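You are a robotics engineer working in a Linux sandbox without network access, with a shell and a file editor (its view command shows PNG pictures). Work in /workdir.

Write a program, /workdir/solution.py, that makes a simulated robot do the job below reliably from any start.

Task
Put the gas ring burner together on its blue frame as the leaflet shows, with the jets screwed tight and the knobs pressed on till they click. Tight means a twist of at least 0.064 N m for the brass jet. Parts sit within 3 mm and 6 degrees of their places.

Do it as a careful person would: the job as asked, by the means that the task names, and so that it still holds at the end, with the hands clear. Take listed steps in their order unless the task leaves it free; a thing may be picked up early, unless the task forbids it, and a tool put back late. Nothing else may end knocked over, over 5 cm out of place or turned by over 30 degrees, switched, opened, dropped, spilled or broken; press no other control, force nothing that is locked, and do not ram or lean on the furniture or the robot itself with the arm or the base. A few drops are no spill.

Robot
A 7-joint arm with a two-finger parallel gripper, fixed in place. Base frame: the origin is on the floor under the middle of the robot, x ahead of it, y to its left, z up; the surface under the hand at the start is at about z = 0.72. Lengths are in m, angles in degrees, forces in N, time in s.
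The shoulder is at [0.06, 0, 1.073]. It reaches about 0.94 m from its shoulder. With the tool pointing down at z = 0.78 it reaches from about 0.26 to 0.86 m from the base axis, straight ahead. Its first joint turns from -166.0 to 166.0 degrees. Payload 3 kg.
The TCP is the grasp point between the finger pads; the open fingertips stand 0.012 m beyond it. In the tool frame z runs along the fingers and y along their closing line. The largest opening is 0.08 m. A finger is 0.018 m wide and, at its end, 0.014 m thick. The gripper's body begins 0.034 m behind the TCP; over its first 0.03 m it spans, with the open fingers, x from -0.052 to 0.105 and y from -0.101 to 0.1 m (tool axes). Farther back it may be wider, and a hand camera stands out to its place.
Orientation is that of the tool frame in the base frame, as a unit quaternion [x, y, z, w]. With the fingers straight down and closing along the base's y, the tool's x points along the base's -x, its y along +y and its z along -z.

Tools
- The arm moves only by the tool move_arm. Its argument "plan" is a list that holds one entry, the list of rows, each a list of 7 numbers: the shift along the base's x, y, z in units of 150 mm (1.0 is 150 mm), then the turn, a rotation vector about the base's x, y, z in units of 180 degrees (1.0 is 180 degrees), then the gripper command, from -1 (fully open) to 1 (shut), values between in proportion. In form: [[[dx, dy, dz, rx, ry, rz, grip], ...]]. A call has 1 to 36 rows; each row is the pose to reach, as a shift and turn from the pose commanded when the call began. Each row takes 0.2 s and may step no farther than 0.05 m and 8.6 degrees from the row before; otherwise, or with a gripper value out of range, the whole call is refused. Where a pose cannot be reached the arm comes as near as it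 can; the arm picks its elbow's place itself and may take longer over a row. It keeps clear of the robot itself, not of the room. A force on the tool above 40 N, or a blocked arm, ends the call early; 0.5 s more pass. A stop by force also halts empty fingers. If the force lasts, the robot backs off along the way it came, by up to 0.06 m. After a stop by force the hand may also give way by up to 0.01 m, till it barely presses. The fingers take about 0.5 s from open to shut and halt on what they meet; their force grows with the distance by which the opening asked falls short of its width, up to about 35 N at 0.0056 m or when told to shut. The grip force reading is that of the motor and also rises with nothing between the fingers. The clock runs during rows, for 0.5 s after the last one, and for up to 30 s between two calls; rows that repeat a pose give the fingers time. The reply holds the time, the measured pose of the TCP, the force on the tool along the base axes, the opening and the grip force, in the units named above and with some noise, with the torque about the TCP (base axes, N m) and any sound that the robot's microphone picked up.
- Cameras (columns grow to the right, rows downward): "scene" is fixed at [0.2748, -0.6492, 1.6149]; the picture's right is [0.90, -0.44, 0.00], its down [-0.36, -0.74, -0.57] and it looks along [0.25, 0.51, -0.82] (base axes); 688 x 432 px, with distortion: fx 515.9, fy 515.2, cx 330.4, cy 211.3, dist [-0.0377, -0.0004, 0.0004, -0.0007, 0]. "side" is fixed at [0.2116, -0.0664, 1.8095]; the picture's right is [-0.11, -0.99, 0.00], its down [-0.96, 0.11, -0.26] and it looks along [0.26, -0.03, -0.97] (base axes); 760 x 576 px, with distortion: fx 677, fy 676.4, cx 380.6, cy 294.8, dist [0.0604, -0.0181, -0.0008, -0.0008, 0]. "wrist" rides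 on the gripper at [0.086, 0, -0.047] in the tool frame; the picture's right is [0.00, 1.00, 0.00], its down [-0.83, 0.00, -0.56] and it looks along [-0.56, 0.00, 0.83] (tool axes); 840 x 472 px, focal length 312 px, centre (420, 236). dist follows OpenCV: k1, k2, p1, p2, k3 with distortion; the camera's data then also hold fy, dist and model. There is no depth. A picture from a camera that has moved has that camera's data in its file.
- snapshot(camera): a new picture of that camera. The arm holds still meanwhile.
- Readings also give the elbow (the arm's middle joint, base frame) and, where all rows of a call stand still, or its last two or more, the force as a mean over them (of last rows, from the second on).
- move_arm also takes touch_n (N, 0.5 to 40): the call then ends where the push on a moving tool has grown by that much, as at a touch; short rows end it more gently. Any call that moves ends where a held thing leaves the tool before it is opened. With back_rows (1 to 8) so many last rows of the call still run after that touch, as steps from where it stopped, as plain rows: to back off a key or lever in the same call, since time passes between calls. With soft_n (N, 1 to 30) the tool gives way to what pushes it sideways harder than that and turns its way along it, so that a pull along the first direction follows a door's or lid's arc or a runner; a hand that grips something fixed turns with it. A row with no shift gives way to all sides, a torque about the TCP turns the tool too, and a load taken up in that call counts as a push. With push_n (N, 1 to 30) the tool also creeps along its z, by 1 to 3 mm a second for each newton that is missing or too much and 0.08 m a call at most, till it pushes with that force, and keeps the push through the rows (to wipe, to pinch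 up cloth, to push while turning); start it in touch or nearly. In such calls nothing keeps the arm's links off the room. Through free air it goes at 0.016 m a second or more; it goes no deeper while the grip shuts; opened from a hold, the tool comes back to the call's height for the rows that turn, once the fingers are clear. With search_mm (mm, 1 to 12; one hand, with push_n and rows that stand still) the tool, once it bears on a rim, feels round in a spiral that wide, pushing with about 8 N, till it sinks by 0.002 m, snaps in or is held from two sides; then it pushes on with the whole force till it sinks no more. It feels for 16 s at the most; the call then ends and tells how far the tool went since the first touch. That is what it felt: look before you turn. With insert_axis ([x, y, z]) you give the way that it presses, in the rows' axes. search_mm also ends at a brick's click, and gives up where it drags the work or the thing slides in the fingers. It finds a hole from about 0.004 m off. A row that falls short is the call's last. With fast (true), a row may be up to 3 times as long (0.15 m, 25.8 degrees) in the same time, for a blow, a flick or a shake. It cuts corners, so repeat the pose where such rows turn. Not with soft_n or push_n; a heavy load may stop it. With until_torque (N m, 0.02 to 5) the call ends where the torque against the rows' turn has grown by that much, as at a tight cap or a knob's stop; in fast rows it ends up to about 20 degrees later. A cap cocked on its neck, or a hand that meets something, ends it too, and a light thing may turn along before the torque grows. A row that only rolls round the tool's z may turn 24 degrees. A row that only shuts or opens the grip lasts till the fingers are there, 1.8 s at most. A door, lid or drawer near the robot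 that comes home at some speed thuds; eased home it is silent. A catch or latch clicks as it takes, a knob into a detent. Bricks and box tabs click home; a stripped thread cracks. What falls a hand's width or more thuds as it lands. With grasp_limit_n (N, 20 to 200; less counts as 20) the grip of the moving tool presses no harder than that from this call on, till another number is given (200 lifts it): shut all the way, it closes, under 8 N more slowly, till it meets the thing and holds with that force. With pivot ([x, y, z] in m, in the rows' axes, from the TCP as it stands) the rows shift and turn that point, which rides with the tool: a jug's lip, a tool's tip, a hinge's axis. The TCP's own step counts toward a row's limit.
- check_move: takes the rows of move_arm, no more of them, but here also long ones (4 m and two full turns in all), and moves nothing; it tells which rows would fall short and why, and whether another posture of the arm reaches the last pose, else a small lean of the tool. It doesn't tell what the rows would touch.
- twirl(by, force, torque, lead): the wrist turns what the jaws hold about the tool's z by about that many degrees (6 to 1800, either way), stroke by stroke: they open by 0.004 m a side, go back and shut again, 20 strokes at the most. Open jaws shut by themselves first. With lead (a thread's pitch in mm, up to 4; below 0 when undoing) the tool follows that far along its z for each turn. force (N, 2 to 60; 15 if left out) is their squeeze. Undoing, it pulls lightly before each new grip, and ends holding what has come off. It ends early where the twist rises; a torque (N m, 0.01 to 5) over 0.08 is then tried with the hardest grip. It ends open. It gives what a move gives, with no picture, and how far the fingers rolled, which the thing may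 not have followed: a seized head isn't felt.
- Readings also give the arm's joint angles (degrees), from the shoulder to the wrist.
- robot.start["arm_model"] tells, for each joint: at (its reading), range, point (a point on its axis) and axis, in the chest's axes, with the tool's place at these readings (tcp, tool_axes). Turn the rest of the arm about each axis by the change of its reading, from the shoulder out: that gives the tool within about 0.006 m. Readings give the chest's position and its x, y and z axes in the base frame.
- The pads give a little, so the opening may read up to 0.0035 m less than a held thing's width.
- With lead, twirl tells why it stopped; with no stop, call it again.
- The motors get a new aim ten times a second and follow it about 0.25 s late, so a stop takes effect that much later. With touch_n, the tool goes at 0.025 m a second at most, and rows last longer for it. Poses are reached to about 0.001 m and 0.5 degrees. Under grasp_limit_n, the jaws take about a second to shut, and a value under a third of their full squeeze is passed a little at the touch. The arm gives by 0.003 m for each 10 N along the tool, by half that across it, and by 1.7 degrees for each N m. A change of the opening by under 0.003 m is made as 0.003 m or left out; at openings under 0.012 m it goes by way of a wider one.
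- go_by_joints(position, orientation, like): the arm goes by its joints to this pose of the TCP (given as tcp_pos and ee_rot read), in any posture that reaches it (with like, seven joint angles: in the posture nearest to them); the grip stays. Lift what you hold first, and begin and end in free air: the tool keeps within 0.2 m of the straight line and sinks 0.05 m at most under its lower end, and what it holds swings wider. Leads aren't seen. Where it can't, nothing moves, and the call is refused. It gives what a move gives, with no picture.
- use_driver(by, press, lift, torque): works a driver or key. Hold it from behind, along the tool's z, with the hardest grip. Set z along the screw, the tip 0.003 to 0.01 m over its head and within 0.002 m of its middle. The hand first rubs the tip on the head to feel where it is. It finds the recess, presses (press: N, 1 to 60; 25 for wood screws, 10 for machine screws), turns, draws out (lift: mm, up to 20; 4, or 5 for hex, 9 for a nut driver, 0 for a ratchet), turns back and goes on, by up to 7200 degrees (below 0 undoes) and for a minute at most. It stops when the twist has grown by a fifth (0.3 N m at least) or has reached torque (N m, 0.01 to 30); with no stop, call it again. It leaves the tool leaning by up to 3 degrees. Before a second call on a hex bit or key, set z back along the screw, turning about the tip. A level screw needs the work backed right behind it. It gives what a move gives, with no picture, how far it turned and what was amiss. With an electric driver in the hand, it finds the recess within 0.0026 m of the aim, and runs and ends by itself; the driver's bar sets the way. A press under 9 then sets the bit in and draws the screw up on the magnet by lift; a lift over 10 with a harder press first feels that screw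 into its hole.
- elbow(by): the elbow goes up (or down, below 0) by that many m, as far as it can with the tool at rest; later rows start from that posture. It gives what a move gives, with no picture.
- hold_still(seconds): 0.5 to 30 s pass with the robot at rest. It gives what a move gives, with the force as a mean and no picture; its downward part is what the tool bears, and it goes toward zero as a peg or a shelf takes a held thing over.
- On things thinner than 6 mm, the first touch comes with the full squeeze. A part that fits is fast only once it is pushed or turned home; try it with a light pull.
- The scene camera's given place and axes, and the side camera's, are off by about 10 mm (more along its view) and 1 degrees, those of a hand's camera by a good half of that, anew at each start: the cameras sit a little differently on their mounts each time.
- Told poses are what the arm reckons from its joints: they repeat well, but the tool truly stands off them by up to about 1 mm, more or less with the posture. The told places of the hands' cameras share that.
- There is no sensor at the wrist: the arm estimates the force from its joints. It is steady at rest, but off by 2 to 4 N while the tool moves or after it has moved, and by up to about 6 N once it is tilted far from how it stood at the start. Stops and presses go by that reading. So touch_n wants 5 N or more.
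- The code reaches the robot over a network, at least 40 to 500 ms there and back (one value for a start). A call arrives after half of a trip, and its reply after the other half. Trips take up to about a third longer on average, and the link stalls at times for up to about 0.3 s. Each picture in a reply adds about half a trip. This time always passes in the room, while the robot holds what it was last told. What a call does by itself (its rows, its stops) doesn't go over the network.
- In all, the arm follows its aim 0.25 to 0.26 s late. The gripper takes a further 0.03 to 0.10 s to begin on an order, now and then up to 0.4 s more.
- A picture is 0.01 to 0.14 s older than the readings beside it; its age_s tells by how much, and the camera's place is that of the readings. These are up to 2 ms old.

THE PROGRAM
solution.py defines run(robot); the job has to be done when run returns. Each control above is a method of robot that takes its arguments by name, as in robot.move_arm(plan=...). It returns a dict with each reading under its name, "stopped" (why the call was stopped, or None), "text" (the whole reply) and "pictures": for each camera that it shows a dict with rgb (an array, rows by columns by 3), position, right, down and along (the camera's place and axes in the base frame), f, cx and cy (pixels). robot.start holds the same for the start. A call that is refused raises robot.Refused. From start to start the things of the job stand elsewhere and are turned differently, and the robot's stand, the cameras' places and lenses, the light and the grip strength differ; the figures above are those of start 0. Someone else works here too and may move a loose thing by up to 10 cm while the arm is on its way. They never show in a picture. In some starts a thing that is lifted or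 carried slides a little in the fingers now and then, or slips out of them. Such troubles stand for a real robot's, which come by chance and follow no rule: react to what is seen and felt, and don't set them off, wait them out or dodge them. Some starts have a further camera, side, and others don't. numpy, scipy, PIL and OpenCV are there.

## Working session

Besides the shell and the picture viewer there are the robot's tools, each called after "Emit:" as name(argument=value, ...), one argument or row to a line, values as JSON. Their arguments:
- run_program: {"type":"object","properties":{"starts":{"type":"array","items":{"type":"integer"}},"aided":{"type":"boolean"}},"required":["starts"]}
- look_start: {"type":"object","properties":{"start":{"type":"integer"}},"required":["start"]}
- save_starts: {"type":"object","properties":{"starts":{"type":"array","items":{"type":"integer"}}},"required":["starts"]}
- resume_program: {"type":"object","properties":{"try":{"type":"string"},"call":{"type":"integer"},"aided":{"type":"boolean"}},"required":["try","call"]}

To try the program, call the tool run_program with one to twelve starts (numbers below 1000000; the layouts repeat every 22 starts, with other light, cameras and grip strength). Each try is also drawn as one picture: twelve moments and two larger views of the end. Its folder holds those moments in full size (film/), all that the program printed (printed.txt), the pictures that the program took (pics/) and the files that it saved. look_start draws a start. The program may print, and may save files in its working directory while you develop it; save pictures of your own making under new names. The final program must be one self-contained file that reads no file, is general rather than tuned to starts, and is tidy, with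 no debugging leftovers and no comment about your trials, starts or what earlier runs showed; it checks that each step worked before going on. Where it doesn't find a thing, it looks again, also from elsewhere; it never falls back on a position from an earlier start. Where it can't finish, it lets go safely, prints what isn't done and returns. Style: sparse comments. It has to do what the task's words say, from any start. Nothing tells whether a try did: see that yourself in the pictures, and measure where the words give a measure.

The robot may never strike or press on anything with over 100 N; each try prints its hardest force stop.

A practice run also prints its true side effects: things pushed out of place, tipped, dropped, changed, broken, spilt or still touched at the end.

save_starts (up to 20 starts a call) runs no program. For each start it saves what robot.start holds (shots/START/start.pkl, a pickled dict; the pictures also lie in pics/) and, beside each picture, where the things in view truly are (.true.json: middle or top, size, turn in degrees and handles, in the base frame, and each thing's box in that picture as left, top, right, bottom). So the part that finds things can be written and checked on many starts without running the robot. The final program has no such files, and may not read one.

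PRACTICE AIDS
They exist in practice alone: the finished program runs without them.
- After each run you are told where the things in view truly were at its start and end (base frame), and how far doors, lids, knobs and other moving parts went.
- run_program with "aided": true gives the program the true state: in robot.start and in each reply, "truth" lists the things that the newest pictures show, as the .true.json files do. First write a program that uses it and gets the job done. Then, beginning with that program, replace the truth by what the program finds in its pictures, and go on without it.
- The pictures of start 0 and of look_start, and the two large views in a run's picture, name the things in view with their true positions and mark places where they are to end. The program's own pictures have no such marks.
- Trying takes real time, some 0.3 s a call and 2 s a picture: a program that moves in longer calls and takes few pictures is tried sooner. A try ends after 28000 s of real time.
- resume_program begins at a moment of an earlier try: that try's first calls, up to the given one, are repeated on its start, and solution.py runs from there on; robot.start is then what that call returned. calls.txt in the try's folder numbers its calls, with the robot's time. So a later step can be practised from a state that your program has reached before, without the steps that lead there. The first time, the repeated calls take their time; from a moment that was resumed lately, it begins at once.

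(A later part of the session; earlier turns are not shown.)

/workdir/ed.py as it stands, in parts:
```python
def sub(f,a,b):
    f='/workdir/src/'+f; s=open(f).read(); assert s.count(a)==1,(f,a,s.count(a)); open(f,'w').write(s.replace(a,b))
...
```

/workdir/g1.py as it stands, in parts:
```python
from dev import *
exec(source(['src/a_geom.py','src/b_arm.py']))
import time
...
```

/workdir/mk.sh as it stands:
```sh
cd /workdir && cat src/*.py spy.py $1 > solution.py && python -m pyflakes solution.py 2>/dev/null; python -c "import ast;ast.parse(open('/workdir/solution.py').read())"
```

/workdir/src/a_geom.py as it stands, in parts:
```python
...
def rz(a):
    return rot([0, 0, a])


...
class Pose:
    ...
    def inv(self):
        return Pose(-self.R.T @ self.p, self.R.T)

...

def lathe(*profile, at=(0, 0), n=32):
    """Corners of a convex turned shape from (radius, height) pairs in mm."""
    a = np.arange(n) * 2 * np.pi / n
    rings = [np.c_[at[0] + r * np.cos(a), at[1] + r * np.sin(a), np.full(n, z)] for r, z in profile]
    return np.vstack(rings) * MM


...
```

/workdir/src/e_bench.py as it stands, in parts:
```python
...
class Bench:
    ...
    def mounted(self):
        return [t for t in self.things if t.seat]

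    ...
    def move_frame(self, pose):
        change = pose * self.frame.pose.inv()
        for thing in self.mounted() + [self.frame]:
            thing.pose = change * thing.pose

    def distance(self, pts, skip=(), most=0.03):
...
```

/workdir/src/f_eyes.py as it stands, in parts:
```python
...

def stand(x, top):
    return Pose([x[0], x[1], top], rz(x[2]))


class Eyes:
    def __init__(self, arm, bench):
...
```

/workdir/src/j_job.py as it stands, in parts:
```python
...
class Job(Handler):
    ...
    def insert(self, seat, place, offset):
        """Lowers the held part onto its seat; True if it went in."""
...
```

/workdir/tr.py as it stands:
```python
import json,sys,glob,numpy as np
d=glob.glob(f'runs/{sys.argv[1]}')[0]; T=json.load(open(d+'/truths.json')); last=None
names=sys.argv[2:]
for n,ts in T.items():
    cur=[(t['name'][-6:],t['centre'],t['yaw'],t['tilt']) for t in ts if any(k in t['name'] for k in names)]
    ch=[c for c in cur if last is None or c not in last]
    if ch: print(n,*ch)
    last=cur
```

```bash
cd /workdir; grep -h "placed\|  frame\|close\|gone" runs/012_start7/log.txt | cut -c1-170 | head -120
```

```text
  close [-0.7 -0.9  0. ] 0.71 58 sight 10.8 pic 23 TRUE [0.2 0.8 0.1] tilt 90/90
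  close [-0.   0.2  0. ] 1.00 91 sight 9.9 pic 36 TRUE [-0.6 -0.1 -0.7] tilt 0/0
  frame [ 0.05 -0.17 -0.01] 0.86/0.57 543 [ 0.06 -0.17 -0.01] 0.86/0.56 538 
  frame [ 0.04  0.21 -0.05] 0.73/0.64 676 [ 0.03  0.22 -0.04] 0.73/0.64 676 
  placed jet [-0.5 -0.5  2.9] 1.00 79 pic 46 TRUE [-0.4  0.3  4.3] tilt 0/0
  frame [-0.22  0.34  0.15] 0.57/0.61 430 [-0.24  0.34  0.16] 0.57/0.61 434 
  placed jet [ 0.1 -0.4  1.3] 0.99 75 pic 74 TRUE [0.2 1.5 0.3] tilt 0/0
  close [0.3 0.4 0. ] 0.67 52 sight 9.5 pic 78 TRUE [-1.2  1.   0.1] tilt 90/90
  close [ 0.1 -0.1  0. ] 1.00 91 sight 8.4 pic 90 TRUE [-1.4  0.5  0.1] tilt 90/90
  close [0.3 0.  0. ] 1.00 91 sight 9.9 pic 102 TRUE [-0.5  0.8 -0.7] tilt 0/0
  frame [0.07 0.17 0.03] 0.58/0.59 424 [0.07 0.18 0.03] 0.59/0.61 432 
  frame [-0.06  0.37  0.  ] 0.61/0.60 446 [-0.03  0.21  0.02] 0.62/0.60 452 
  placed jet [-0.3 -1.1  3.1] 1.00 78 pic 112 TRUE [-0.5  0.8  4.3] tilt 0/0
  frame [ 0.05 -0.35  0.2 ] 0.81/0.49 426 [ 0.02 -0.37  0.22] 0.81/0.48 427 
  placed jet [-0.4  0.1  0.9] 1.00 75 pic 164 TRUE [-1.2  0.   0.3] tilt 0/0
  close [0.2 0.5 0. ] 0.63 49 sight 11.0 pic 169 TRUE [-0.  -0.1  0.1] tilt 90/90
  close [0.1 0.3 0. ] 1.00 90 sight 9.8 pic 181 TRUE [-0.3  0.4 -0.7] tilt 0/0
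  frame [-0.16  0.08 -0.03] 0.72/0.60 405 [-0.16  0.08 -0.03] 0.72/0.60 406 
  frame [-0.08  0.09 -0.01] 0.76/0.53 575 [-0.09  0.09 -0.01] 0.76/0.52 573 
  placed jet [-0.4 -0.5  2.9] 1.00 78 pic 191 TRUE [-0.1  0.7  4.3] tilt 0/0
  frame [ 0.34  0.26 -0.1 ] 0.70/0.61 358 [ 0.35  0.26 -0.1 ] 0.69/0.61 357 
  placed jet [ 0.1 -0.5  1.3] 1.00 78 pic 219 TRUE [0.2 1.1 0.3] tilt 0/0
  close [0.2 0.3 0. ] 0.81 254 sight 9.5 pic 223 TRUE [-0.8  1.  -0.1] tilt 0/0
  frame [0.35 0.25 0.05] 0.67/0.63 566 [0.35 0.26 0.06] 0.67/0.63 570 
  frame [ 0.02 -0.22  0.02] 0.75/0.59 563 [ 0.03 -0.22  0.02] 0.75/0.59 564 
  placed air sleeve [-0.   0.   0.7] 0.90 190 pic 233 TRUE [-0.4  1.  -0.1] tilt 0/0
  close [ 0.8 -0.8  0. ] 0.77 237 sight 9.5 pic 237 TRUE [-2.6  0.4 -0.1] tilt 0/0
  frame [-0.3  -0.26 -0.  ] 0.68/0.55 352 [-0.31 -0.26 -0.  ] 0.68/0.56 353 
  frame [-0.17 -0.09  0.03] 0.75/0.55 434 [-0.18 -0.09  0.04] 0.76/0.57 442 
  placed air sleeve [ 0.3 -0.1  0.6] 0.93 201 pic 247 TRUE [ 0.1  0.2 -0.1] tilt 0/0
  close [0.1 0.3 0. ] 0.72 155 sight 8.3 pic 251 TRUE [ 0.6  1.7 -0.1] tilt 0/0 yaw -0
  close [ 0.1 -1.2  0. ] 0.84 229 sight 8.0 pic 264 TRUE [-0.2 -1.7 -0.1] tilt 0/0
  close [-0.1  0.1  0. ] 0.79 249 sight 9.5 pic 277 TRUE [-0.3  0.9 -0.1] tilt 0/0
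  frame [-0.1   0.43 -0.05] 0.78/0.52 419 [-0.11  0.44 -0.05] 0.78/0.51 418 
  frame [ 0.1  -0.32  0.01] 0.82/0.57 449 [ 0.1  -0.32  0.  ] 0.82/0.57 447 
  placed air sleeve [ 0.  -0.2  0.6] 0.94 221 pic 287 TRUE [-0.3  0.8 -0.1] tilt 0/0
  close [-0.1  0.4  0. ] 0.53 146 sight 5.5 pic 298 TRUE [-0.7  1.5 -0.1] tilt 0/0 yaw -0
  frame [-0.04  0.33  0.04] 0.88/0.40 269 [-0.08  3.38  1.76] 0.54/0.52 187 
  frame [-0.16  0.   -0.01] 0.89/0.32 187 [-0.17 -0.07 -0.05] 0.89/0.31 187 
  placed outer ring [0.4 0.1 0.7] 0.75 281 pic 308 TRUE [ 0.2  0.4 -0.1] tilt 0/0 yaw -0
  close [0.  0.3 0. ] 0.88 212 sight 9.3 pic 312 TRUE [-0.8  1.4 -0.1] tilt 0/0
  frame [0.05 0.28 0.21] 0.83/0.64 353 [-0.03  0.41  0.29] 0.80/0.54 341 
  frame [-0.04  0.18  0.07] 0.88/0.37 295 [ 0.13 -0.06 -0.05] 0.85/0.39 282 
  placed inner head [0.6 0.1 0.8] 0.98 130 pic 322 TRUE [ 0.4  0.8 -0.1] tilt 0/0
  close [ 0.4 -0.1  0. ] 0.59 135 sight 10.4 pic 326 TRUE [-2.6  1.5 -0.4] tilt 0/0
  frame [ 0.03 -0.03 -0.01] 0.96/0.71 26 [ 0.02 -0.27 -0.17] 0.96/0.54 27 
  frame [ 0.1  -1.   -0.25] 0.94/0.53 1059 [ 0.16 -1.15 -0.31] 0.93/0.53 1055 
  placed outer ring [0.2 0.5 0. ] 0.75 581 pic 341 TRUE [ 0.7  0.7 -0.1] tilt 0/0 yaw -0
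  placed inner head [ 0.5  0.9 -0.1] 0.95 228 pic 341 TRUE [ 1.6  1.1 -0.1] tilt 0/0
  close [0.6 0.3 0. ] 0.91 209 sight 9.5 pic 345 TRUE [-1.   0.4  0.6] tilt 0/0
  frame [ 0.08 -0.17 -0.04] 0.96/0.34 382 [ 0.09 -0.17 -0.05] 0.97/0.34 384 
  frame [-0.05  0.27 -0.01] 0.87/0.48 267 [-0.07  0.29 -0.  ] 0.87/0.48 266 
  placed small crown [-0.1 -0.2  0.1] 0.98 60 pic 355 TRUE [ 0.2  0.9 -0.4] tilt 0/0
  close [-1.5 -0.1  0. ] 0.46 157 sight 6.7 pic 359 TRUE [-0.7 -1.7 -0.6] tilt 0/0
  close [-0.2  0.1  0. ] 0.65 225 sight 6.7 pic 363 TRUE [-0.6 -0.3 -0.6] tilt 0/0
  frame [ 0.06 -0.16  0.02] 0.94/0.31 211 [ 0.02 -0.16  0.04] 0.94/0.31 210 
  frame [ 0.11  0.1  -0.02] 0.92/0.42 307 [ 0.13  0.1  -0.03] 0.91/0.40 305 
  placed large crown [-0.2 -1.6  0. ] 0.56 127 pic 373 TRUE [-0.6  0.3 -0.6] tilt 0/0
  close [ 0.4 -0.2  0. ] 0.95 162 sight 8.3 pic 377 TRUE [-0.5  0.5 -0.1] tilt 0/0 yaw -0
  frame [-0.04 -0.02  0.01] 1.00/0.35 16 [-0.09 -0.19  0.04] 1.00/0.26 16 
  frame [-0.04  0.02  0.01] 1.00/0.44 16 [-0.12  0.41  0.  ] 1.00/0.22 16 
  placed pan support [ 0.5 -0.2  0.9] 0.90 90 pic 387 TRUE [ 0.8  0.5 -0.1] tilt 0/0 yaw -0
  close [-0.2  0.5  0. ] 0.78 167 sight 8.2 pic 391 TRUE [ 0.3  0.7 -0.1] tilt 0/0 yaw -0
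  frame [-0.01 -0.06 -0.01] 1.00/0.27 18 [-0.02 -0.15 -0.04] 1.00/0.21 17 
  frame [0.01 0.   0.  ] 1.00/0.26 15 [ 0.23  0.04 -0.01] 1.00/0.23 15 
  placed pan support [-0.1 -0.4  0.9] 0.90 92 pic 401 TRUE [-0.6  0.9 -0.1] tilt 0/0 yaw -0
  close [0.5 0.2 0. ] 0.71 106 sight 8.2 pic 405 TRUE [-0.4  1.8 -0.1] tilt 0/0 yaw 0
  frame [-0.18 -0.32 -0.  ] 0.78/0.68 231 [-0.12 -0.41 -0.04] 0.80/0.69 238 
  frame [ 0.52  0.27 -0.02] 0.94/0.38 269 [ 0.75  0.09 -0.14] 0.94/0.38 269 
  placed pan support [ 0.4 -0.2  0.6] 0.93 93 pic 415 TRUE [ 0.4  0.3 -0.1] tilt 0/0 yaw 0
  close [0.2 0.3 0. ] 0.66 125 sight 8.2 pic 419 TRUE [ 0.4  1.5 -0.1] tilt 0/0 yaw 0
  frame [0.21 0.23 0.03] 0.87/0.44 241 [0.11 0.4  0.11] 0.87/0.44 240 
  frame [ 0.86 -0.13  0.11] 0.68/0.49 189 [ 1.24 -0.68 -0.16] 0.66/0.42 185 
  placed pan support [ 0.4  0.2 -0.9] 0.17 14 pic 431 TRUE [-1.4 -4.1 -0.1] tilt 0/0 yaw -2
  placed pan support [-1.5  0.1 -2.6] 0.49 83 pic 436 TRUE [-0.3  4.4 -0.1] tilt 0/0 yaw -2
  frame [-0.21  0.31 -0.17] 0.27/0.59 252 [ 1.08 -0.4  -0.88] 0.38/0.55 359 FAR
  frame [-0.12  0.47 -0.19] 0.27/0.61 257 [ 1.12 -0.2  -0.91] 0.40/0.56 372 FAR
  frame [-0.19  0.5  -0.21] 0.28/0.60 258 [ 0.87 -0.1  -0.89] 0.39/0.55 370 FAR
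  frame [-0.2   0.38 -0.18] 0.27/0.63 254 [ 0.94 -0.18 -0.85] 0.39/0.62 361 FAR
  frame [-0.29  0.57 -0.23] 0.29/0.65 274 [ 0.85  0.   -0.89] 0.40/0.59 373 FAR
  frame [-0.21  0.39 -0.19] 0.27/0.63 257 [ 0.92 -0.22 -0.84] 0.39/0.59 362 FAR
  frame [-0.24  0.41 -0.21] 0.30/0.65 281 [ 1.08 -0.3  -0.9 ] 0.38/0.51 360 FAR
```

```bash
cd /workdir; sed -n 178,223p runs/012_start15/log.txt | cut -c1-250; echo; grep -n -A14 "call 415" runs/012_start7/log.txt | cut -c1-250;  python tr.py 012_start15 frame; python tr.py 012_start7 frame
```

```text
  close [ 0.2 -0.4  0. ] 0.73 247 sight 5.9 pic 303 TRUE [-1.   0.8 -1.1] tilt 0/0
  shut 25.7 of 25.0 tilt 0 roll 0 grip 38.7 off [ 0.4  0.4 -0.2]
  held [ 0.1 -0.1 -0.4] 0.37/0.50 [-0.2 -0.5 -0.2] 0.58/0.39 [-0.5 -0.2 -0.2] 0.62/0.45 pic 308 TRUE [-0.1  1.   0.4] tilt 0/0
  frame [-0.17  0.34  0.  ] 0.94/0.33 330 [-0.17  0.36  0.01] 0.94/0.33 329 
  down -0.3 True [-0.3  1.4 -1.5]
  frame [ 0.15 -0.26  0.02] 0.96/0.36 303 [ 0.15 -0.27  0.01] 0.96/0.36 303 
  placed large crown [-1.9  0.3  0. ] 0.67 150 pic 313 TRUE [-1.2  0.7 -1.1] tilt 0/0
[890 s, call 313] pan support
  inspect pan support [-0.2  0.   0. ] share 0.82 n 102 err 0.29 pic 315 TRUE [ 0.5 -0.4 -0.6] tilt 0/0 yaw -0
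  close [ 0.5 -0.2  0. ] 0.74 128 sight 7.0 pic 317 TRUE [ 0.  -0.4 -0.6] tilt 0/0 yaw -0
  shut 8.2 of 8.0 tilt 0 roll 0 grip 38.3 off [-0.   0.5  0.1]
  held [-0.5 -0.1 -0.1] 0.87/0.45 [-0.1 -0.5 -0.2] 0.88/0.31 [-3.4  0.9 -2.3] 0.99/0.32 pic 322 TRUE [-0.1  0.2 -0.5] tilt 0/0 yaw 0
  frame [ 0.05  0.07 -0.03] 1.00/0.55 73 [ 0.03  0.06 -0.05] 1.00/0.55 74 
  down 0.1 False [-1.6 -0.1  4.1]
  frame [-0.07 -0.11  0.  ] 1.00/0.24 108 [-0.07 -0.12  0.  ] 1.00/0.25 108 
  placed pan support [ 0.2 -0.4  0. ] 0.95 81 pic 327 TRUE [-0.9 -0.4 -0.6] tilt 0/0 yaw 0
[911 s, call 327] pan support
  inspect pan support [-0.2 -0.   0. ] share 0.82 n 103 err 0.29 pic 329 TRUE [-0.   0.6 -0.6] tilt 0/0 yaw -0
  close [ 0.4 -0.2  0. ] 0.76 133 sight 7.0 pic 331 TRUE [-0.4  0.6 -0.6] tilt 0/0 yaw -0
  shut 8.2 of 8.0 tilt 0 roll 0 grip 38.8 off [ 0.2  0.3 -0. ]
  held [-0.3 -0.1 -0.3] 0.84/0.34 [-0.  -0.3 -0.4] 0.84/0.29 [-2.8  0.9 -2.1] 0.94/0.28 pic 336 TRUE [-0.5 -0.3 -0.2] tilt 0/0 yaw -0
  frame [0.1 0.2 0. ] 0.98/0.35 50 [ 0.13  0.36 -0.04] 1.00/0.21 50 
  down 0.4 True [-1.1 -0.2  0.7]
  frame [ 0.01 -0.32  0.02] 0.96/0.32 79 [ 0.02 -0.35  0.02] 0.96/0.33 79 
  placed pan support [0.3 0.1 0.3] 0.90 76 pic 341 TRUE [-0.4 -0.2 -0.6] tilt 0/0 yaw -0
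[932 s, call 341] pan support
  inspect pan support [-0.5 -0.1  0. ] share 0.81 n 102 err 0.26 pic 343 TRUE [-0.2 -0.4 -0.6] tilt 0/0 yaw -0
  close [0.6 0.1 0. ] 0.76 133 sight 7.0 pic 345 TRUE [-0.8 -0.6 -0.6] tilt 0/0 yaw -0
  shut 8.2 of 8.0 tilt 0 roll 0 grip 39.1 off [ 0.3 -0.5  0.2]
  held [-0.5 -0.1 -0.2] 0.85/0.34 [-0.1 -0.4 -0.2] 0.84/0.26 [ 1.  -0.9  0.5] 0.87/0.36 pic 350 TRUE [-0.1 -0.  -0.4] tilt 0/0 yaw -0
  frame [0.23 0.24 0.12] 0.93/0.31 302 [0.19 0.37 0.18] 0.93/0.30 305 
  down -0.1 True [-0.7  0.9  1.4]
  frame [-0.23 -0.43 -0.08] 0.93/0.35 320 [-0.22 -0.53 -0.12] 0.92/0.34 318 
  placed pan support [0.4 0.5 0.9] 0.91 78 pic 355 TRUE [ 0.9 -0.1 -0.6] tilt 0/0 yaw -0
[955 s, call 355] pan support
  inspect pan support [ 0.2 -0.1  0. ] share 0.76 n 121 err 0.21 pic 357 TRUE [ 0.4 -0.4 -0.6] tilt 0/0 yaw -0
  close [0.2 0.  0. ] 0.77 169 sight 7.3 pic 359 TRUE [ 0.6 -0.4 -0.6] tilt 0/0 yaw -0
  shut 8.2 of 8.0 tilt 0 roll 0 grip 39.1 off [ 0.1 -0.5  1. ]
  held [0.1 0.  0.1] 0.57/0.41 [0.  0.4 0.1] 0.59/0.47 [0.1 0.2 0.1] 0.59/0.47 pic 364 TRUE [ 0.2  0.7 -0.7] tilt 0/0 yaw -0
  frame [-0.37  0.02 -0.09] 0.81/0.59 423 [-0.37 -0.11 -0.15] 0.82/0.58 428 
  down -0.2 True [-0.3 -0.3  1. ]
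  frame [-0.46 -0.11 -0.04] 0.70/0.60 322 [-0.48 -0.27 -0.11] 0.72/0.59 332 
  placed pan support [ 1.2 -1.3  0. ] 0.46 34 pic 369 TRUE [-1.9 -1.1 -0.6] tilt 0/0 yaw 1
  placed pan support [-0.2 -1.7  0.3] 0.63 101 pic 373 TRUE [-2.  -1.  -0.6] tilt 0/0 yaw 1
[984 s, call 373] knob
  inspect knob [-0.1 -0.3  0. ] share 0.88 n 99 err 0.42 pic 376 TRUE [-1.1  0.1 -0.6] tilt 0/0

236:[1167 s, call 415] pan support
237-  inspect pan support [ 0.1 -0.2  0. ] share 0.83 n 123 err 0.27 pic 417 TRUE [ 0.7  1.6 -0.1] tilt 0/0 yaw -0
238-  close [0.2 0.3 0. ] 0.66 125 sight 8.2 pic 419 TRUE [ 0.4  1.5 -0.1] tilt 0/0 yaw 0
239-  shut 8.0 of 8.0 tilt 0 roll 0 grip 29.9 off [ 0.3  0.2 -0. ]
240-  held [-0.1 -0.   0.1] 0.88/0.19 [ 0.  -0.1  0.2] 0.89/0.19 [ 0.3 -2.8 -3. ] 1.00/0.42 pic 425 TRUE [-0.5 -0.7 -0.1] tilt 1/0 yaw 1
241-  frame [0.21 0.23 0.03] 0.87/0.44 241 [0.11 0.4  0.11] 0.87/0.44 240 
242-  down 18.2 True [ 0.  -3.4 -1. ]
243-  ~428 ['the tool went since the first touch: [-0.0005, 0.0034, -0.0008]']
244-  search #428 F [-1.2, -2.5, -2.0] op 0.008 ['mean force: [-1.28, -2.68, 5.48]', 'the tool went since the first touch: [-0.0005, 0.0034, -0.0008]', 'stopped in row 3: it sank and bears again, or is held from two sides; the commanded pose is now t
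245-  felt -0.7 [-0.9  4.1 -0.8]
246-  frame [ 0.86 -0.13  0.11] 0.68/0.49 189 [ 1.24 -0.68 -0.16] 0.66/0.42 185 
247-  placed pan support [ 0.4  0.2 -0.9] 0.17 14 pic 431 TRUE [-1.4 -4.1 -0.1] tilt 0/0 yaw -2
248-  placed pan support [-1.5  0.1 -2.6] 0.49 83 pic 436 TRUE [-0.3  4.4 -0.1] tilt 0/0 yaw -2
249-Trying again: the pan support is not where it was
250-  found support [0.85  0.105 0.728] 57 share 0.07 n 15 err 0.58 False
436 (' frame', [0.626, 0.07, 0.743], -90.0, 0)
453 (' frame', [0.626, 0.07, 0.743], -90.0, 0)
468 (' frame', [0.626, 0.07, 0.743], -90.0, 0)
474 (' frame', [0.626, 0.07, 0.743], -90.0, 0)
502 (' frame', [0.626, 0.07, 0.743], -90.0, 0)
517 (' frame', [0.626, 0.07, 0.743], -90.0, 0)
523 (' frame', [0.626, 0.07, 0.743], -90.0, 0)
551 (' frame', [0.626, 0.07, 0.743], -90.0, 0)
566 (' frame', [0.626, 0.07, 0.743], -90.0, 0)
572 (' frame', [0.626, 0.07, 0.743], -90.0, 0)
599 (' frame', [0.626, 0.07, 0.743], -90.0, 0)
614 (' frame', [0.626, 0.07, 0.743], -90.0, 0)
620 (' frame', [0.626, 0.07, 0.743], -90.0, 0)
647 (' frame', [0.626, 0.07, 0.743], -90.0, 0)
662 (' frame', [0.626, 0.07, 0.743], -90.0, 0)
668 (' frame', [0.626, 0.07, 0.743], -90.0, 0)
695 (' frame', [0.626, 0.07, 0.743], -90.0, 0)
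710 (' frame', [0.626, 0.07, 0.743], -90.0, 0)
716 (' frame', [0.626, 0.07, 0.743], -90.0, 0)
```

```bash
cd /workdir; cat > /tmp/e.py <<'E'
import sys; sys.path.insert(0,'/workdir')
from ed import *
sub('e_bench.py','''        change = pose * self.frame.pose.inv()
        for thing in self.mounted() + [self.frame]:
            thing.pose = change * thing.pose
''','''        before, self.frame.pose = self.frame.pose, stand([*pose.p[:2], pose.yaw], self.top)
        for thing in self.mounted():
            thing.pose = self.frame.pose * before.inv() * thing.pose
''')
sub('f_eyes.py','''def stand(x, top):
    return Pose([x[0], x[1], top], rz(x[2]))


''','')
sub('a_geom.py','''def lathe(''','''def stand(x, top):
    return Pose([x[0], x[1], top], rz(x[2]))


def lathe(''')
E
python /tmp/e.py; grep -n -B8 -A12 "left the tool" runs/012_start8/log.txt | cut -c1-200; grep -B3 -A24 "left the tool" runs/012_start8/texts.txt | grep -v "^ " ; grep "left the tool" runs/012_start8/texts.txt | cut -c1-200; python tr.py 012_start8 sleeve | tail -4
```

```text
112-  frame [-0.12 -0.18  0.01] 0.92/0.50 792 [-0.12 -0.18  0.01] 0.92/0.50 790 
113-  down 0.1 True [-0.2 -0.4  1.5]
114-  frame [0.02 0.13 0.01] 0.94/0.41 676 [0.02 0.13 0.01] 0.94/0.41 675 
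115-  placed air sleeve [-0.1 -0.3  0.6] 0.96 192 pic 198 TRUE [ 0.5  0.  -0.3] tilt 0/0
116-[691 s, call 198] air sleeve
117-  inspect air sleeve [-0.4  0.1  0. ] share 0.84 n 158 err 0.37 pic 200 TRUE [ 0.4 -0.4 -0.3] tilt 0/0
118-  close [ 0.2 -0.2  0. ] 0.89 225 sight 8.0 pic 202 TRUE [ 0.2 -0.2 -0.3] tilt 0/0
119-  shut 25.0 of 25.0 tilt 0 roll 0 grip 41.2 off [ 0.  -0.5 -0.2]
120:Trying again: the arm was stopped: stopped in row 4: the held thing left the tool; the commanded pose is now the measured one
121-  found air sleeve [0.426 0.098 0.72 ] 0 share 0.53 n 30 err 0.63 False
122-  frame [-0.06  0.1   0.02] 0.95/0.41 1331 [-0.06  0.1   0.02] 0.95/0.41 1328 
123-  placed air sleeve [ 0.3 -0.3 -0. ] 1.00 208 pic 246 TRUE [ 0.5 -0.3 -0.3] tilt 0/0
124-[781 s, call 246] air sleeve
125-  inspect air sleeve [-0.1 -0.4  0. ] share 0.94 n 177 err 0.35 pic 248 TRUE [-0.  -0.1 -0.3] tilt 0/0
126-  close [0.1 0.  0. ] 0.77 195 sight 8.0 pic 250 TRUE [-0.1 -0.2 -0.3] tilt 0/0
127-  shut 25.0 of 25.0 tilt 0 roll 0 grip 41.9 off [-0.1  0.1  0. ]
128-  held [-0.2  0.   0. ] 0.98/0.39 [-0.2  0.1 -0. ] 0.98/0.38 [-1.7  0.4  3.3] 0.78/0.47 pic 255 TRUE [ 0.1  0.1 -0.3] tilt 1/0
129-  frame [ 0.1   0.05 -0.03] 0.85/0.40 510 [ 0.1   0.05 -0.03] 0.86/0.41 512 
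130-  down -0.1 True [-0.3 -0.9  2.2]
131-  frame [-0.   -0.16  0.02] 0.92/0.49 705 [-0.   -0.16  0.02] 0.92/0.49 705 
132-  placed air sleeve [-0.1 -0.3  0.7] 0.97 194 pic 260 TRUE [ 0.5  0.  -0.3] tilt 0/0
#205 move_arm {'plan': 5}
#206 move_arm {'plan': 14}
#207 move_arm {'plan': 16}
#208 snapshot {'camera': 'wrist'}
#209 move_arm {'plan': 17}
#210 snapshot {'camera': 'wrist'}
#211 move_arm {'plan': 17}
#212 snapshot {'camera': 'wrist'}
#213 move_arm {'plan': 16}
#214 snapshot {'camera': 'wrist'}
#215 move_arm {'plan': 10}
#216 snapshot {'camera': 'wrist'}
#217 move_arm {'plan': 24}
#218 snapshot {'camera': 'wrist'}
   clock: 702.0 | tcp_pos: [0.4527, -0.2786, 0.8206] | ee_rot: [0.105, 0.994, -0.001, 0.0] | ft_force: [-0.9, -0.2, 0.7] | moment: [0.12, -0.02, 0.15] | opening: 0.0 | grip_force: 32.0 | joint angles:
198 ('sleeve', [0.65, -0.18, 0.76], 21.0, 0)
208 ('sleeve', [0.327, -0.361, 0.733], 137.0, 90)
255 ('sleeve', [0.65, -0.242, 0.795], 149.0, 1)
260 ('sleeve', [0.65, -0.243, 0.76], 149.0, 0)
```

```bash
cd /workdir && sh mk.sh && wc -l src/*.py solution.py && ls && ls runs | tail -20
```

```text
   104 src/a_geom.py
   121 src/b_arm.py
   195 src/c_fit.py
   179 src/d_shapes.py
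   208 src/e_bench.py
    92 src/f2_maps.py
    81 src/f3_search.py
   192 src/f_eyes.py
    88 src/g_grasps.py
    92 src/h_survey.py
   190 src/i_handle.py
   250 src/j_job.py
  1861 solution.py
  3653 total
d1.py
d2.py
dev.py
e1.py
e2.py
e3.py
ed.py
f1.py
f2.py
f3.py
f4.py
frames.pkl
g1.py
g2.py
h1.py
l1.py
l2.py
ld.py
lf.py
lib0.py
m1.py
m2.py
m3.py
m4.py
m5.py
m6.py
m7.py
m8.py
mk.sh
mont.py
p1.py
p2.py
p3.py
p4.py
p4x.py
p5.py
p6.py
pics
runs
s1.py
shots
solution.py
spy.py
src
src_v1
st.py
st2.py
start0
t_meas.py
tr.py
tri.py
v
x1.py
x2.py
x3.py
008_start13
008_start14
008_start15
008_start16
008_start17
008_start18
008_start19
008_start20
008_start21
009_start0
010_start11
010_start12
010_start15
010_start2
010_start7
010_start8
011_start15
012_start15
012_start7
012_start8
```

```bash
cd /workdir && cat src/a_geom.py src/b_arm.py src/c_fit.py
```

```text
"""Assembles the gas ring burner on its blue frame, in the order of the leaflet."""
import contextlib
import itertools
from collections import Counter

import cv2
import numpy as np
from scipy.ndimage import median_filter
from scipy.spatial.transform import Rotation

DEBUG = True
MM = 1e-3
TABLE = 0.72
UP = np.array([0.0, 0.0, 1.0])
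DOWN = np.diag([-1.0, 1.0, -1.0])


class Trouble(Exception):
    """A step did not work out; it may be tried again."""


def rot(vec):
    return cv2.Rodrigues(np.radians(np.asarray(vec, float)))[0]


def rotvec(R):
    return Rotation.from_matrix(R).as_rotvec(degrees=True)


def rx(a):
    return rot([a, 0, 0])


def ry(a):
    return rot([0, a, 0])


def rz(a):
    return rot([0, 0, a])


def wrap(a, period=360.0):
    return (a + period / 2) % period - period / 2


def heading(v):
    return float(np.degrees(np.arctan2(v[1], v[0])))


def norm(v):
    return float(np.linalg.norm(v))


def tool(yaw, tilt=0.0):
    """Tool axes for a camera that faces `yaw`; a positive tilt lifts the camera's side."""
    return rz(yaw) @ DOWN @ ry(tilt)


class Pose:
    def __init__(self, p=(0, 0, 0), R=None):
        self.p = np.array(p, float)
        self.R = np.eye(3) if R is None else np.array(R, float)

    def __call__(self, pts):
        return np.asarray(pts, float) @ self.R.T + self.p

    def __mul__(self, other):
        return Pose(self(other.p), self.R @ other.R)

    def inv(self):
        return Pose(-self.R.T @ self.p, self.R.T)

    def shifted(self, d):
        return Pose(self.p + d, self.R)

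    def raised(self, h):
        return self.shifted(h * UP)

    def withdrawn(self, h):
        """Raised, but square to the fingers' closing line."""
        return self.shifted(h * (UP - self.R[2, 1] * self.R[:, 1]))

    @property
    def yaw(self):
        return heading(self.R[:, 0])

    @property
    def lean(self):
        return float(np.degrees(np.arccos(np.clip(self.R[2, 2], -1, 1))))


def stand(x, top):
    return Pose([x[0], x[1], top], rz(x[2]))


def lathe(*profile, at=(0, 0), n=32):
    """Corners of a convex turned shape from (radius, height) pairs in mm."""
    a = np.arange(n) * 2 * np.pi / n
    rings = [np.c_[at[0] + r * np.cos(a), at[1] + r * np.sin(a), np.full(n, z)] for r, z in profile]
    return np.vstack(rings) * MM


def block(xs, ys, zs):
    return np.array(list(itertools.product(xs, ys, zs)), float) * MM


# ---------------------------------------------------------------- the arm

class Chain:
    """The arm's kinematics, with the elbow kept upright."""

    def __init__(self, start):
        model = start["arm_model"]
        chest = Pose(start["chest position"], np.array(start["chest axes"]).T)
        self.at, self.range = np.array(model["at"]), np.array(model["range"])
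        self.points, self.axes = chest(model["point"]), np.array(model["axis"]) @ chest.R.T
        self.tcp = chest * Pose(model["tcp"], np.array(model["tool_axes"]).T)
        self.shoulder = self.points[0]

    def forward(self, q):
        R, p, points, axes = np.eye(3), np.zeros(3), [], []
        for point, axis, turn in zip(self.points, self.axes, q - self.at):
            points.append(R @ point + p)
            axes.append(R @ axis)
            R = R @ rot(axis * turn)
            p = points[-1] - R @ point
        return Pose(p, R) * self.tcp, np.array(points), np.array(axes)

    def solve(self, pose, near=None, margin=5.0):
        """Joint angles for a tool pose, or None."""
        if near is None:
            q = np.array([heading(pose.p - self.shoulder), 20, 0, 110, 0, 50, 0.0])
            q[6] = q[0] - heading(pose.R[:, 1]) + 90
        else:
            q = np.array(near, float)
            q[2] = 0
        free = [0, 1, 3, 4, 5, 6]
        for _ in range(25):
            at, points, axes = self.forward(q)
            miss = np.r_[pose.p - at.p, 0.3 * cv2.Rodrigues(pose.R @ at.R.T)[0].ravel()]
            if norm(miss) < 3e-4:
                if near is None:
                    q[6] = wrap(q[6] - self.range[6].mean()) + self.range[6].mean()
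                within = np.all(q > self.range[:, 0] + margin) and np.all(q < self.range[:, 1] - margin)
                return q if within and q[3] > 36 else None
            J = np.c_[np.cross(axes, at.p - points), 0.3 * axes].T[:, free]
            step = np.degrees(np.linalg.solve(J.T @ J + 1e-4 * np.eye(6), J.T @ miss))
            q[free] += step * min(1, 30 / np.abs(step).max())
        return None

    def balls(self, q):
        """Middles and radii of balls that cover the elbow, the forearm and the wrist."""
        at, points, _ = self.forward(q)
        flange = at([0, 0, -0.15])
        forearm = np.linspace(points[3], points[4], 6)
        return np.vstack([forearm, points[6] + 0.09 * (points[6] - at.p) / norm(points[6] - at.p), flange]), \
            np.r_[np.full(6, 0.085), 0.07, 0.05]


class Arm:
    """Moves the tool. Rows always count from the measured pose, so errors do not add up."""

    def __init__(self, robot):
        self.robot, self.chain, self.clicks = robot, Chain(robot.start), 0
        self.take(robot.start)
        self.grip = 1 - self.opening / 0.04

    def take(self, reply):
        self.reply, self.stopped = reply, reply["stopped"]
        self.pose = Pose(reply["tcp_pos"], Rotation.from_quat(reply["ee_rot"]).as_matrix())
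        self.joints = np.array(reply["joint angles"], float)
        self.opening, self.force = reply["opening"], np.array(reply["ft_force"], float)
        self.clicks += any(line.startswith("heard") and "snap" in line for line in reply["text"].splitlines())
        return not self.stopped

    def rows(self, moves, **options):
        """Runs (shift, turn) rows; True if nothing stopped them."""
        grip = float(np.clip(self.grip, -1, 1))
        plan = [[*map(float, np.divide(shift, 0.15)), *map(float, np.divide(turn, 180)), grip] for shift, turn in moves]
        return self.take(self.robot.move_arm(plan=[plan], **options))

    def follow(self, path, settle=2, **options):
        path = list(path) + [path[-1]] * settle
        origin = self.pose
        while path:
            moves = []
            while path and len(moves) < 36 and (len(moves) < 2 or norm(moves[-1][1]) < 150):
                pose = path.pop(0)
                moves.append((pose.p - origin.p, rotvec(pose.R @ origin.R.T)))
            if not self.rows(moves, **options):
                return False
            origin = pose
        return True

    def line(self, goal, step=0.03, **options):
        return self.follow(between(self.pose, goal, step), **options)

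    def shift(self, d, step=0.03, **options):
        return self.line(self.pose.shifted(d), step, **options)

    def jaws(self, opening, **options):
        self.grip = 1 - opening / 0.04
        return self.rows([(np.zeros(3), np.zeros(3))], **options)

    def rest(self, seconds=0.5):
        self.take(self.robot.hold_still(seconds=seconds))


def between(a, b, step=0.03, turn=6.5):
    """Evenly spaced poses on the straight way from a to b, without a."""
    vec = rotvec(b.R @ a.R.T)
    n = int(max(norm(b.p - a.p) / step, norm(vec) / turn)) + 1
    return [Pose(a.p + (b.p - a.p) * t, rot(vec * t) @ a.R) for t in np.arange(1, n + 1) / n]


def swing(a, b, axis, spin, step=0.03, turn=6.0):
    """Poses from a to b on an arc round the upright `axis`, with the tool turning by about `spin` degrees."""
    ra, rb = norm((a.p - axis)[:2]), norm((b.p - axis)[:2])
    start = heading(a.p - axis)
    sweep = wrap(heading(b.p - axis) - start)
    rest = rotvec(rz(-spin) @ b.R @ a.R.T)
    way = np.hypot(np.radians(sweep) * max(ra, rb), np.hypot(rb - ra, b.p[2] - a.p[2]))
    n = int(max(way / step, (abs(spin) + norm(rest)) / turn)) + 1
    return [Pose([*(axis + rz(start + sweep * t)[:, 0] * (ra + (rb - ra) * t))[:2], a.p[2] + (b.p[2] - a.p[2]) * t],
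                 rz(spin * t) @ rot(rest * t) @ a.R) for t in np.arange(1, n + 1) / n]


# ---------------------------------------------------------------- pictures and outline fitting

class View:
    """A picture with the place of its camera; `hand` and `opening` are given for the wrist camera."""

    def __init__(self, pic, hand=None, opening=None):
        rgb = pic["rgb"].astype(np.float32) / 255
        small = rgb[::4, ::4].reshape(-1, 3)
        spread = np.ptp(small, axis=1) / (small.max(axis=1) + 0.02)
        grey = small[(spread < 0.3) & (small.max(axis=1) < 0.92) & (small.min(axis=1) > 0.08)]
        if len(grey) > 50:
            cast = np.median(grey / grey.mean(axis=1, keepdims=True), axis=0)
            rgb /= cast
        self.rgb = cv2.GaussianBlur(rgb, (0, 0), 0.7)
        self.size = np.array(rgb.shape[1::-1])
        self.focal = np.array([pic["f"], pic.get("fy", pic["f"])])
        self.centre = np.array([pic["cx"], pic["cy"]]) - 0.5
        self.dist = np.array(pic.get("dist", np.zeros(5)), float)
        u, _, vt = np.linalg.svd(np.c_[pic["right"], pic["down"], pic["along"]])
        self.told = Pose(pic["position"], u @ vt)
        self.cam = self.told
        self.hand, self.opening = hand, opening
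        self._channels = {}

    def channel(self, name):
        if name not in self._channels:
            r, g, b = cv2.split(self.rgb)
            light = (r + g + b) / 3
            self._channels[name] = {"light": light, "dark": -light, "warm": r - b, "cool": b - r, "red": r - g,
                                    "brass": 0.4 * r - b, "no brass": b - 0.4 * r}[name]
        return self._channels[name]

    def project(self, pts, cam=None):
        cam = cam or self.cam
        q = (pts - cam.p) @ cam.R
        xy = q[..., :2] / np.maximum(q[..., 2:], 1e-3)
        if self.dist.any():
            k1, k2, p1, p2, k3 = self.dist[:5]
            x, y = xy[..., 0], xy[..., 1]
            r2 = np.minimum(x * x + y * y, 1.5)
            k = 1 + r2 * (k1 + r2 * (k2 + r2 * k3))
            xy = np.stack([x * k + 2 * p1 * x * y + p2 * (r2 + 2 * x * x),
                           y * k + p1 * (r2 + 2 * y * y) + 2 * p2 * x * y], -1)
        return xy * self.focal + self.centre

    def inside(self, uv, margin=2):
        return np.all((uv > margin) & (uv < self.size - 1 - margin), axis=-1)

    def sample(self, image, uv):
        uv = uv.astype(np.float32)
        return cv2.remap(image, uv[..., 0], uv[..., 1], cv2.INTER_LINEAR, borderMode=cv2.BORDER_REPLICATE)


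class Outline:
    """The border of the union (or the overlap) of convex solids; `channel` is higher within it."""

    def __init__(self, solids, channel, overlap=False, weight=1.0, hidden_by=()):
        self.solids, self.channel = list(solids), channel
        self.overlap, self.weight, self.hidden_by = overlap, weight, list(hidden_by)

    def moved(self, pose):
        return Outline([pose(s) for s in self.solids], self.channel, self.overlap, self.weight,
                       [pose(s) for s in self.hidden_by])


def hull(uv):
    """Corner numbers, corners and outward edge normals of the convex hull of picture points."""
    order = cv2.convexHull(uv.astype(np.float32), returnPoints=False).ravel()
    corners = uv[order]
    edge = np.roll(corners, -1, axis=0) - corners
    normals = np.c_[edge[:, 1], -edge[:, 0]] / (np.linalg.norm(edge, axis=1, keepdims=True) + 1e-9)
    if np.sum((corners - corners.mean(axis=0)) * normals) < 0:
        normals = -normals
    return order, corners, normals


def outside_by(shape, uv):
    _, corners, normals = shape
    return (uv @ normals.T - np.sum(corners * normals, axis=1)).max(axis=1)


def border(view, cam, outline, covers, spacing=2.0):
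    """Visible border points: the two corners each lies between, its share of the way, its normal."""
    shapes = [hull(view.project(s, cam)) for s in outline.solids]
    covers = covers + [hull(view.project(s, cam)) for s in outline.hidden_by]
    found, offset = [], 0
    for k, (order, corners, normals) in enumerate(shapes):
        lengths = np.linalg.norm(np.roll(corners, -1, axis=0) - corners, axis=1)
        ends = np.cumsum(lengths)
        along = np.linspace(0, ends[-1], int(np.clip(ends[-1] / spacing, 8, 240)), endpoint=False) + 0.3
        e = np.minimum(np.searchsorted(ends, along), len(order) - 1)
        t = 1 - (ends[e] - along) / (lengths[e] + 1e-9)
        nxt = (e + 1) % len(order)
        uv = corners[e] + t[:, None] * (corners[nxt] - corners[e])
        keep = view.inside(uv, 4)
        for j, other in enumerate(shapes):
            if j != k:
                d = outside_by(other, uv)
                keep &= d < -0.5 if outline.overlap else d > 0.5
        for cover in covers:
            keep &= outside_by(cover, uv) > 3
        found.append(np.c_[order[e] + offset, order[nxt] + offset, t, normals[e]][keep])
        offset += len(outline.solids[k])
    found = np.vstack(found)
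    return found[:, 0].astype(int), found[:, 1].astype(int), found[:, 2:3], found[:, 3:]


def find_edges(view, channel, uv, normals, reach):
    """Where the channel falls most steeply along each normal, and by how much."""
    steps = np.arange(-reach - 1.5, reach + 1.6, 0.5)
    across = uv[:, None] + normals[:, None] * steps[:, None]
    profiles = [view.sample(view.channel(name), across) for name in (("light", "warm") if channel == "any" else [channel])]
    falls = [profile[:, :-4] - profile[:, 4:] for profile in profiles]
    fall = np.hypot(*falls) if channel == "any" else falls[0]
    steps = steps[2:-2]
    peak = (fall[:, 1:-1] >= fall[:, :-2]) & (fall[:, 1:-1] >= fall[:, 2:])
    best = np.argmax(fall[:, 1:-1] * peak * np.exp(-0.5 * (steps[1:-1] / (0.8 * reach)) ** 2), axis=1) + 1
    rows = np.arange(len(uv))
    a, b, c = fall[rows, best - 1], fall[rows, best], fall[rows, best + 1]
    shift = np.clip(0.5 * (a - c) / np.minimum(a - 2 * b + c, -1e-6), -0.5, 0.5)
    level = view.sample(view.channel("light"), uv[:, None])[:, 0]
    return steps[best] + 0.5 * shift, np.maximum(b, 0) * peak[rows, best - 1] / (level + 0.08)


class Fit:
    """Moves the numbers x until the outlines of scene(x) lie on edges in the pictures.

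    scene(x) lists (view, camera pose, outlines, covering solids); `spread` tells how far each number may be off.
    """

    def __init__(self, scene, x, spread, reaches=(8, 5, 3, 2, 2)):
        self.scene = scene
        self.prior, self.spread = np.array(x, float), np.array(spread, float)
        self.x = self.prior.copy()
        self.cov = np.diag(self.spread ** 2)
        self.share, self.count, self.error, self.pose = 0.0, 0, np.inf, Pose()
        for reach in reaches:
            if not self.step(reach):
                self.share = 0.0
                break

    @property
    def quality(self):
        return self.share - 0.4 * min(self.error, 2.0)

    @property
    def sound(self):
        return self.share > 0.6 and self.count >= 12

    def points(self, x):
        scene, out = self.scene(x), []
        for v, o, i, j, t in self.marks:
            view, cam, outlines, _ = scene[v]
            corners = np.vstack(outlines[o].solids)
            a, b = view.project(corners[i], cam), view.project(corners[j], cam)
            out.append(a + t * (b - a))
        return out

    def step(self, reach):
        scene = self.scene(self.x)
        self.marks, normals = [], []
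        for v, (view, cam, outlines, covers) in enumerate(scene):
            shapes = [hull(view.project(s, cam)) for s in covers]
            for o, outline in enumerate(outlines):
                i, j, t, n = border(view, cam, outline, shapes)
                if len(i):
                    self.marks.append((v, o, i, j, t))
                    normals.append(n)
        if sum(map(len, normals)) < 12:
            return False
        uvs, gaps, strengths, weights = self.points(self.x), [], [], []
        for (v, o, *_), uv, n in zip(self.marks, uvs, normals):
            view, outline = scene[v][0], scene[v][2][o]
            gap, strength = find_edges(view, outline.channel, uv, n, reach)
            gaps.append(gap)
            strengths.append(strength)
            weights.append(outline.weight * np.clip((strength - 0.02) / 0.12, 0, 1))
        uv, n, gap, weight = np.vstack(uvs), np.vstack(normals), np.concatenate(gaps), np.concatenate(weights)
        J = np.stack([np.sum((np.vstack(self.points(self.x + d)) - uv) * n, axis=1) / 1e-3 if d.any() else 0 * gap
                      for d in np.diag(self.spread * 1e-3)], 1)
        off = (self.x - self.prior) / np.maximum(self.spread, 1e-12)
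        dx, scale = np.zeros(len(self.x)), max(0.5, reach / 4)
        for k in range(6):
            w = weight / (1 + ((gap - J @ dx) / (scale * (3 if k == 0 else 1))) ** 2) / (6 * scale ** 2)
            H = J.T @ (J * w[:, None]) + np.eye(len(dx))
            dx = np.linalg.solve(H, J.T @ (w * gap) - off)
        self.x = self.x + dx * self.spread
        self.cov = np.linalg.inv(H) * np.outer(self.spread, self.spread)
        self.rest = gap - J @ dx
        self.good = (np.abs(self.rest) < 1.2) & (np.concatenate(strengths) > 0.05)
        self.share, self.count = float(self.good.mean()), int(self.good.sum())
        self.error = float(np.sqrt(np.mean(self.rest[self.good] ** 2))) if self.count else np.inf
        return True
```

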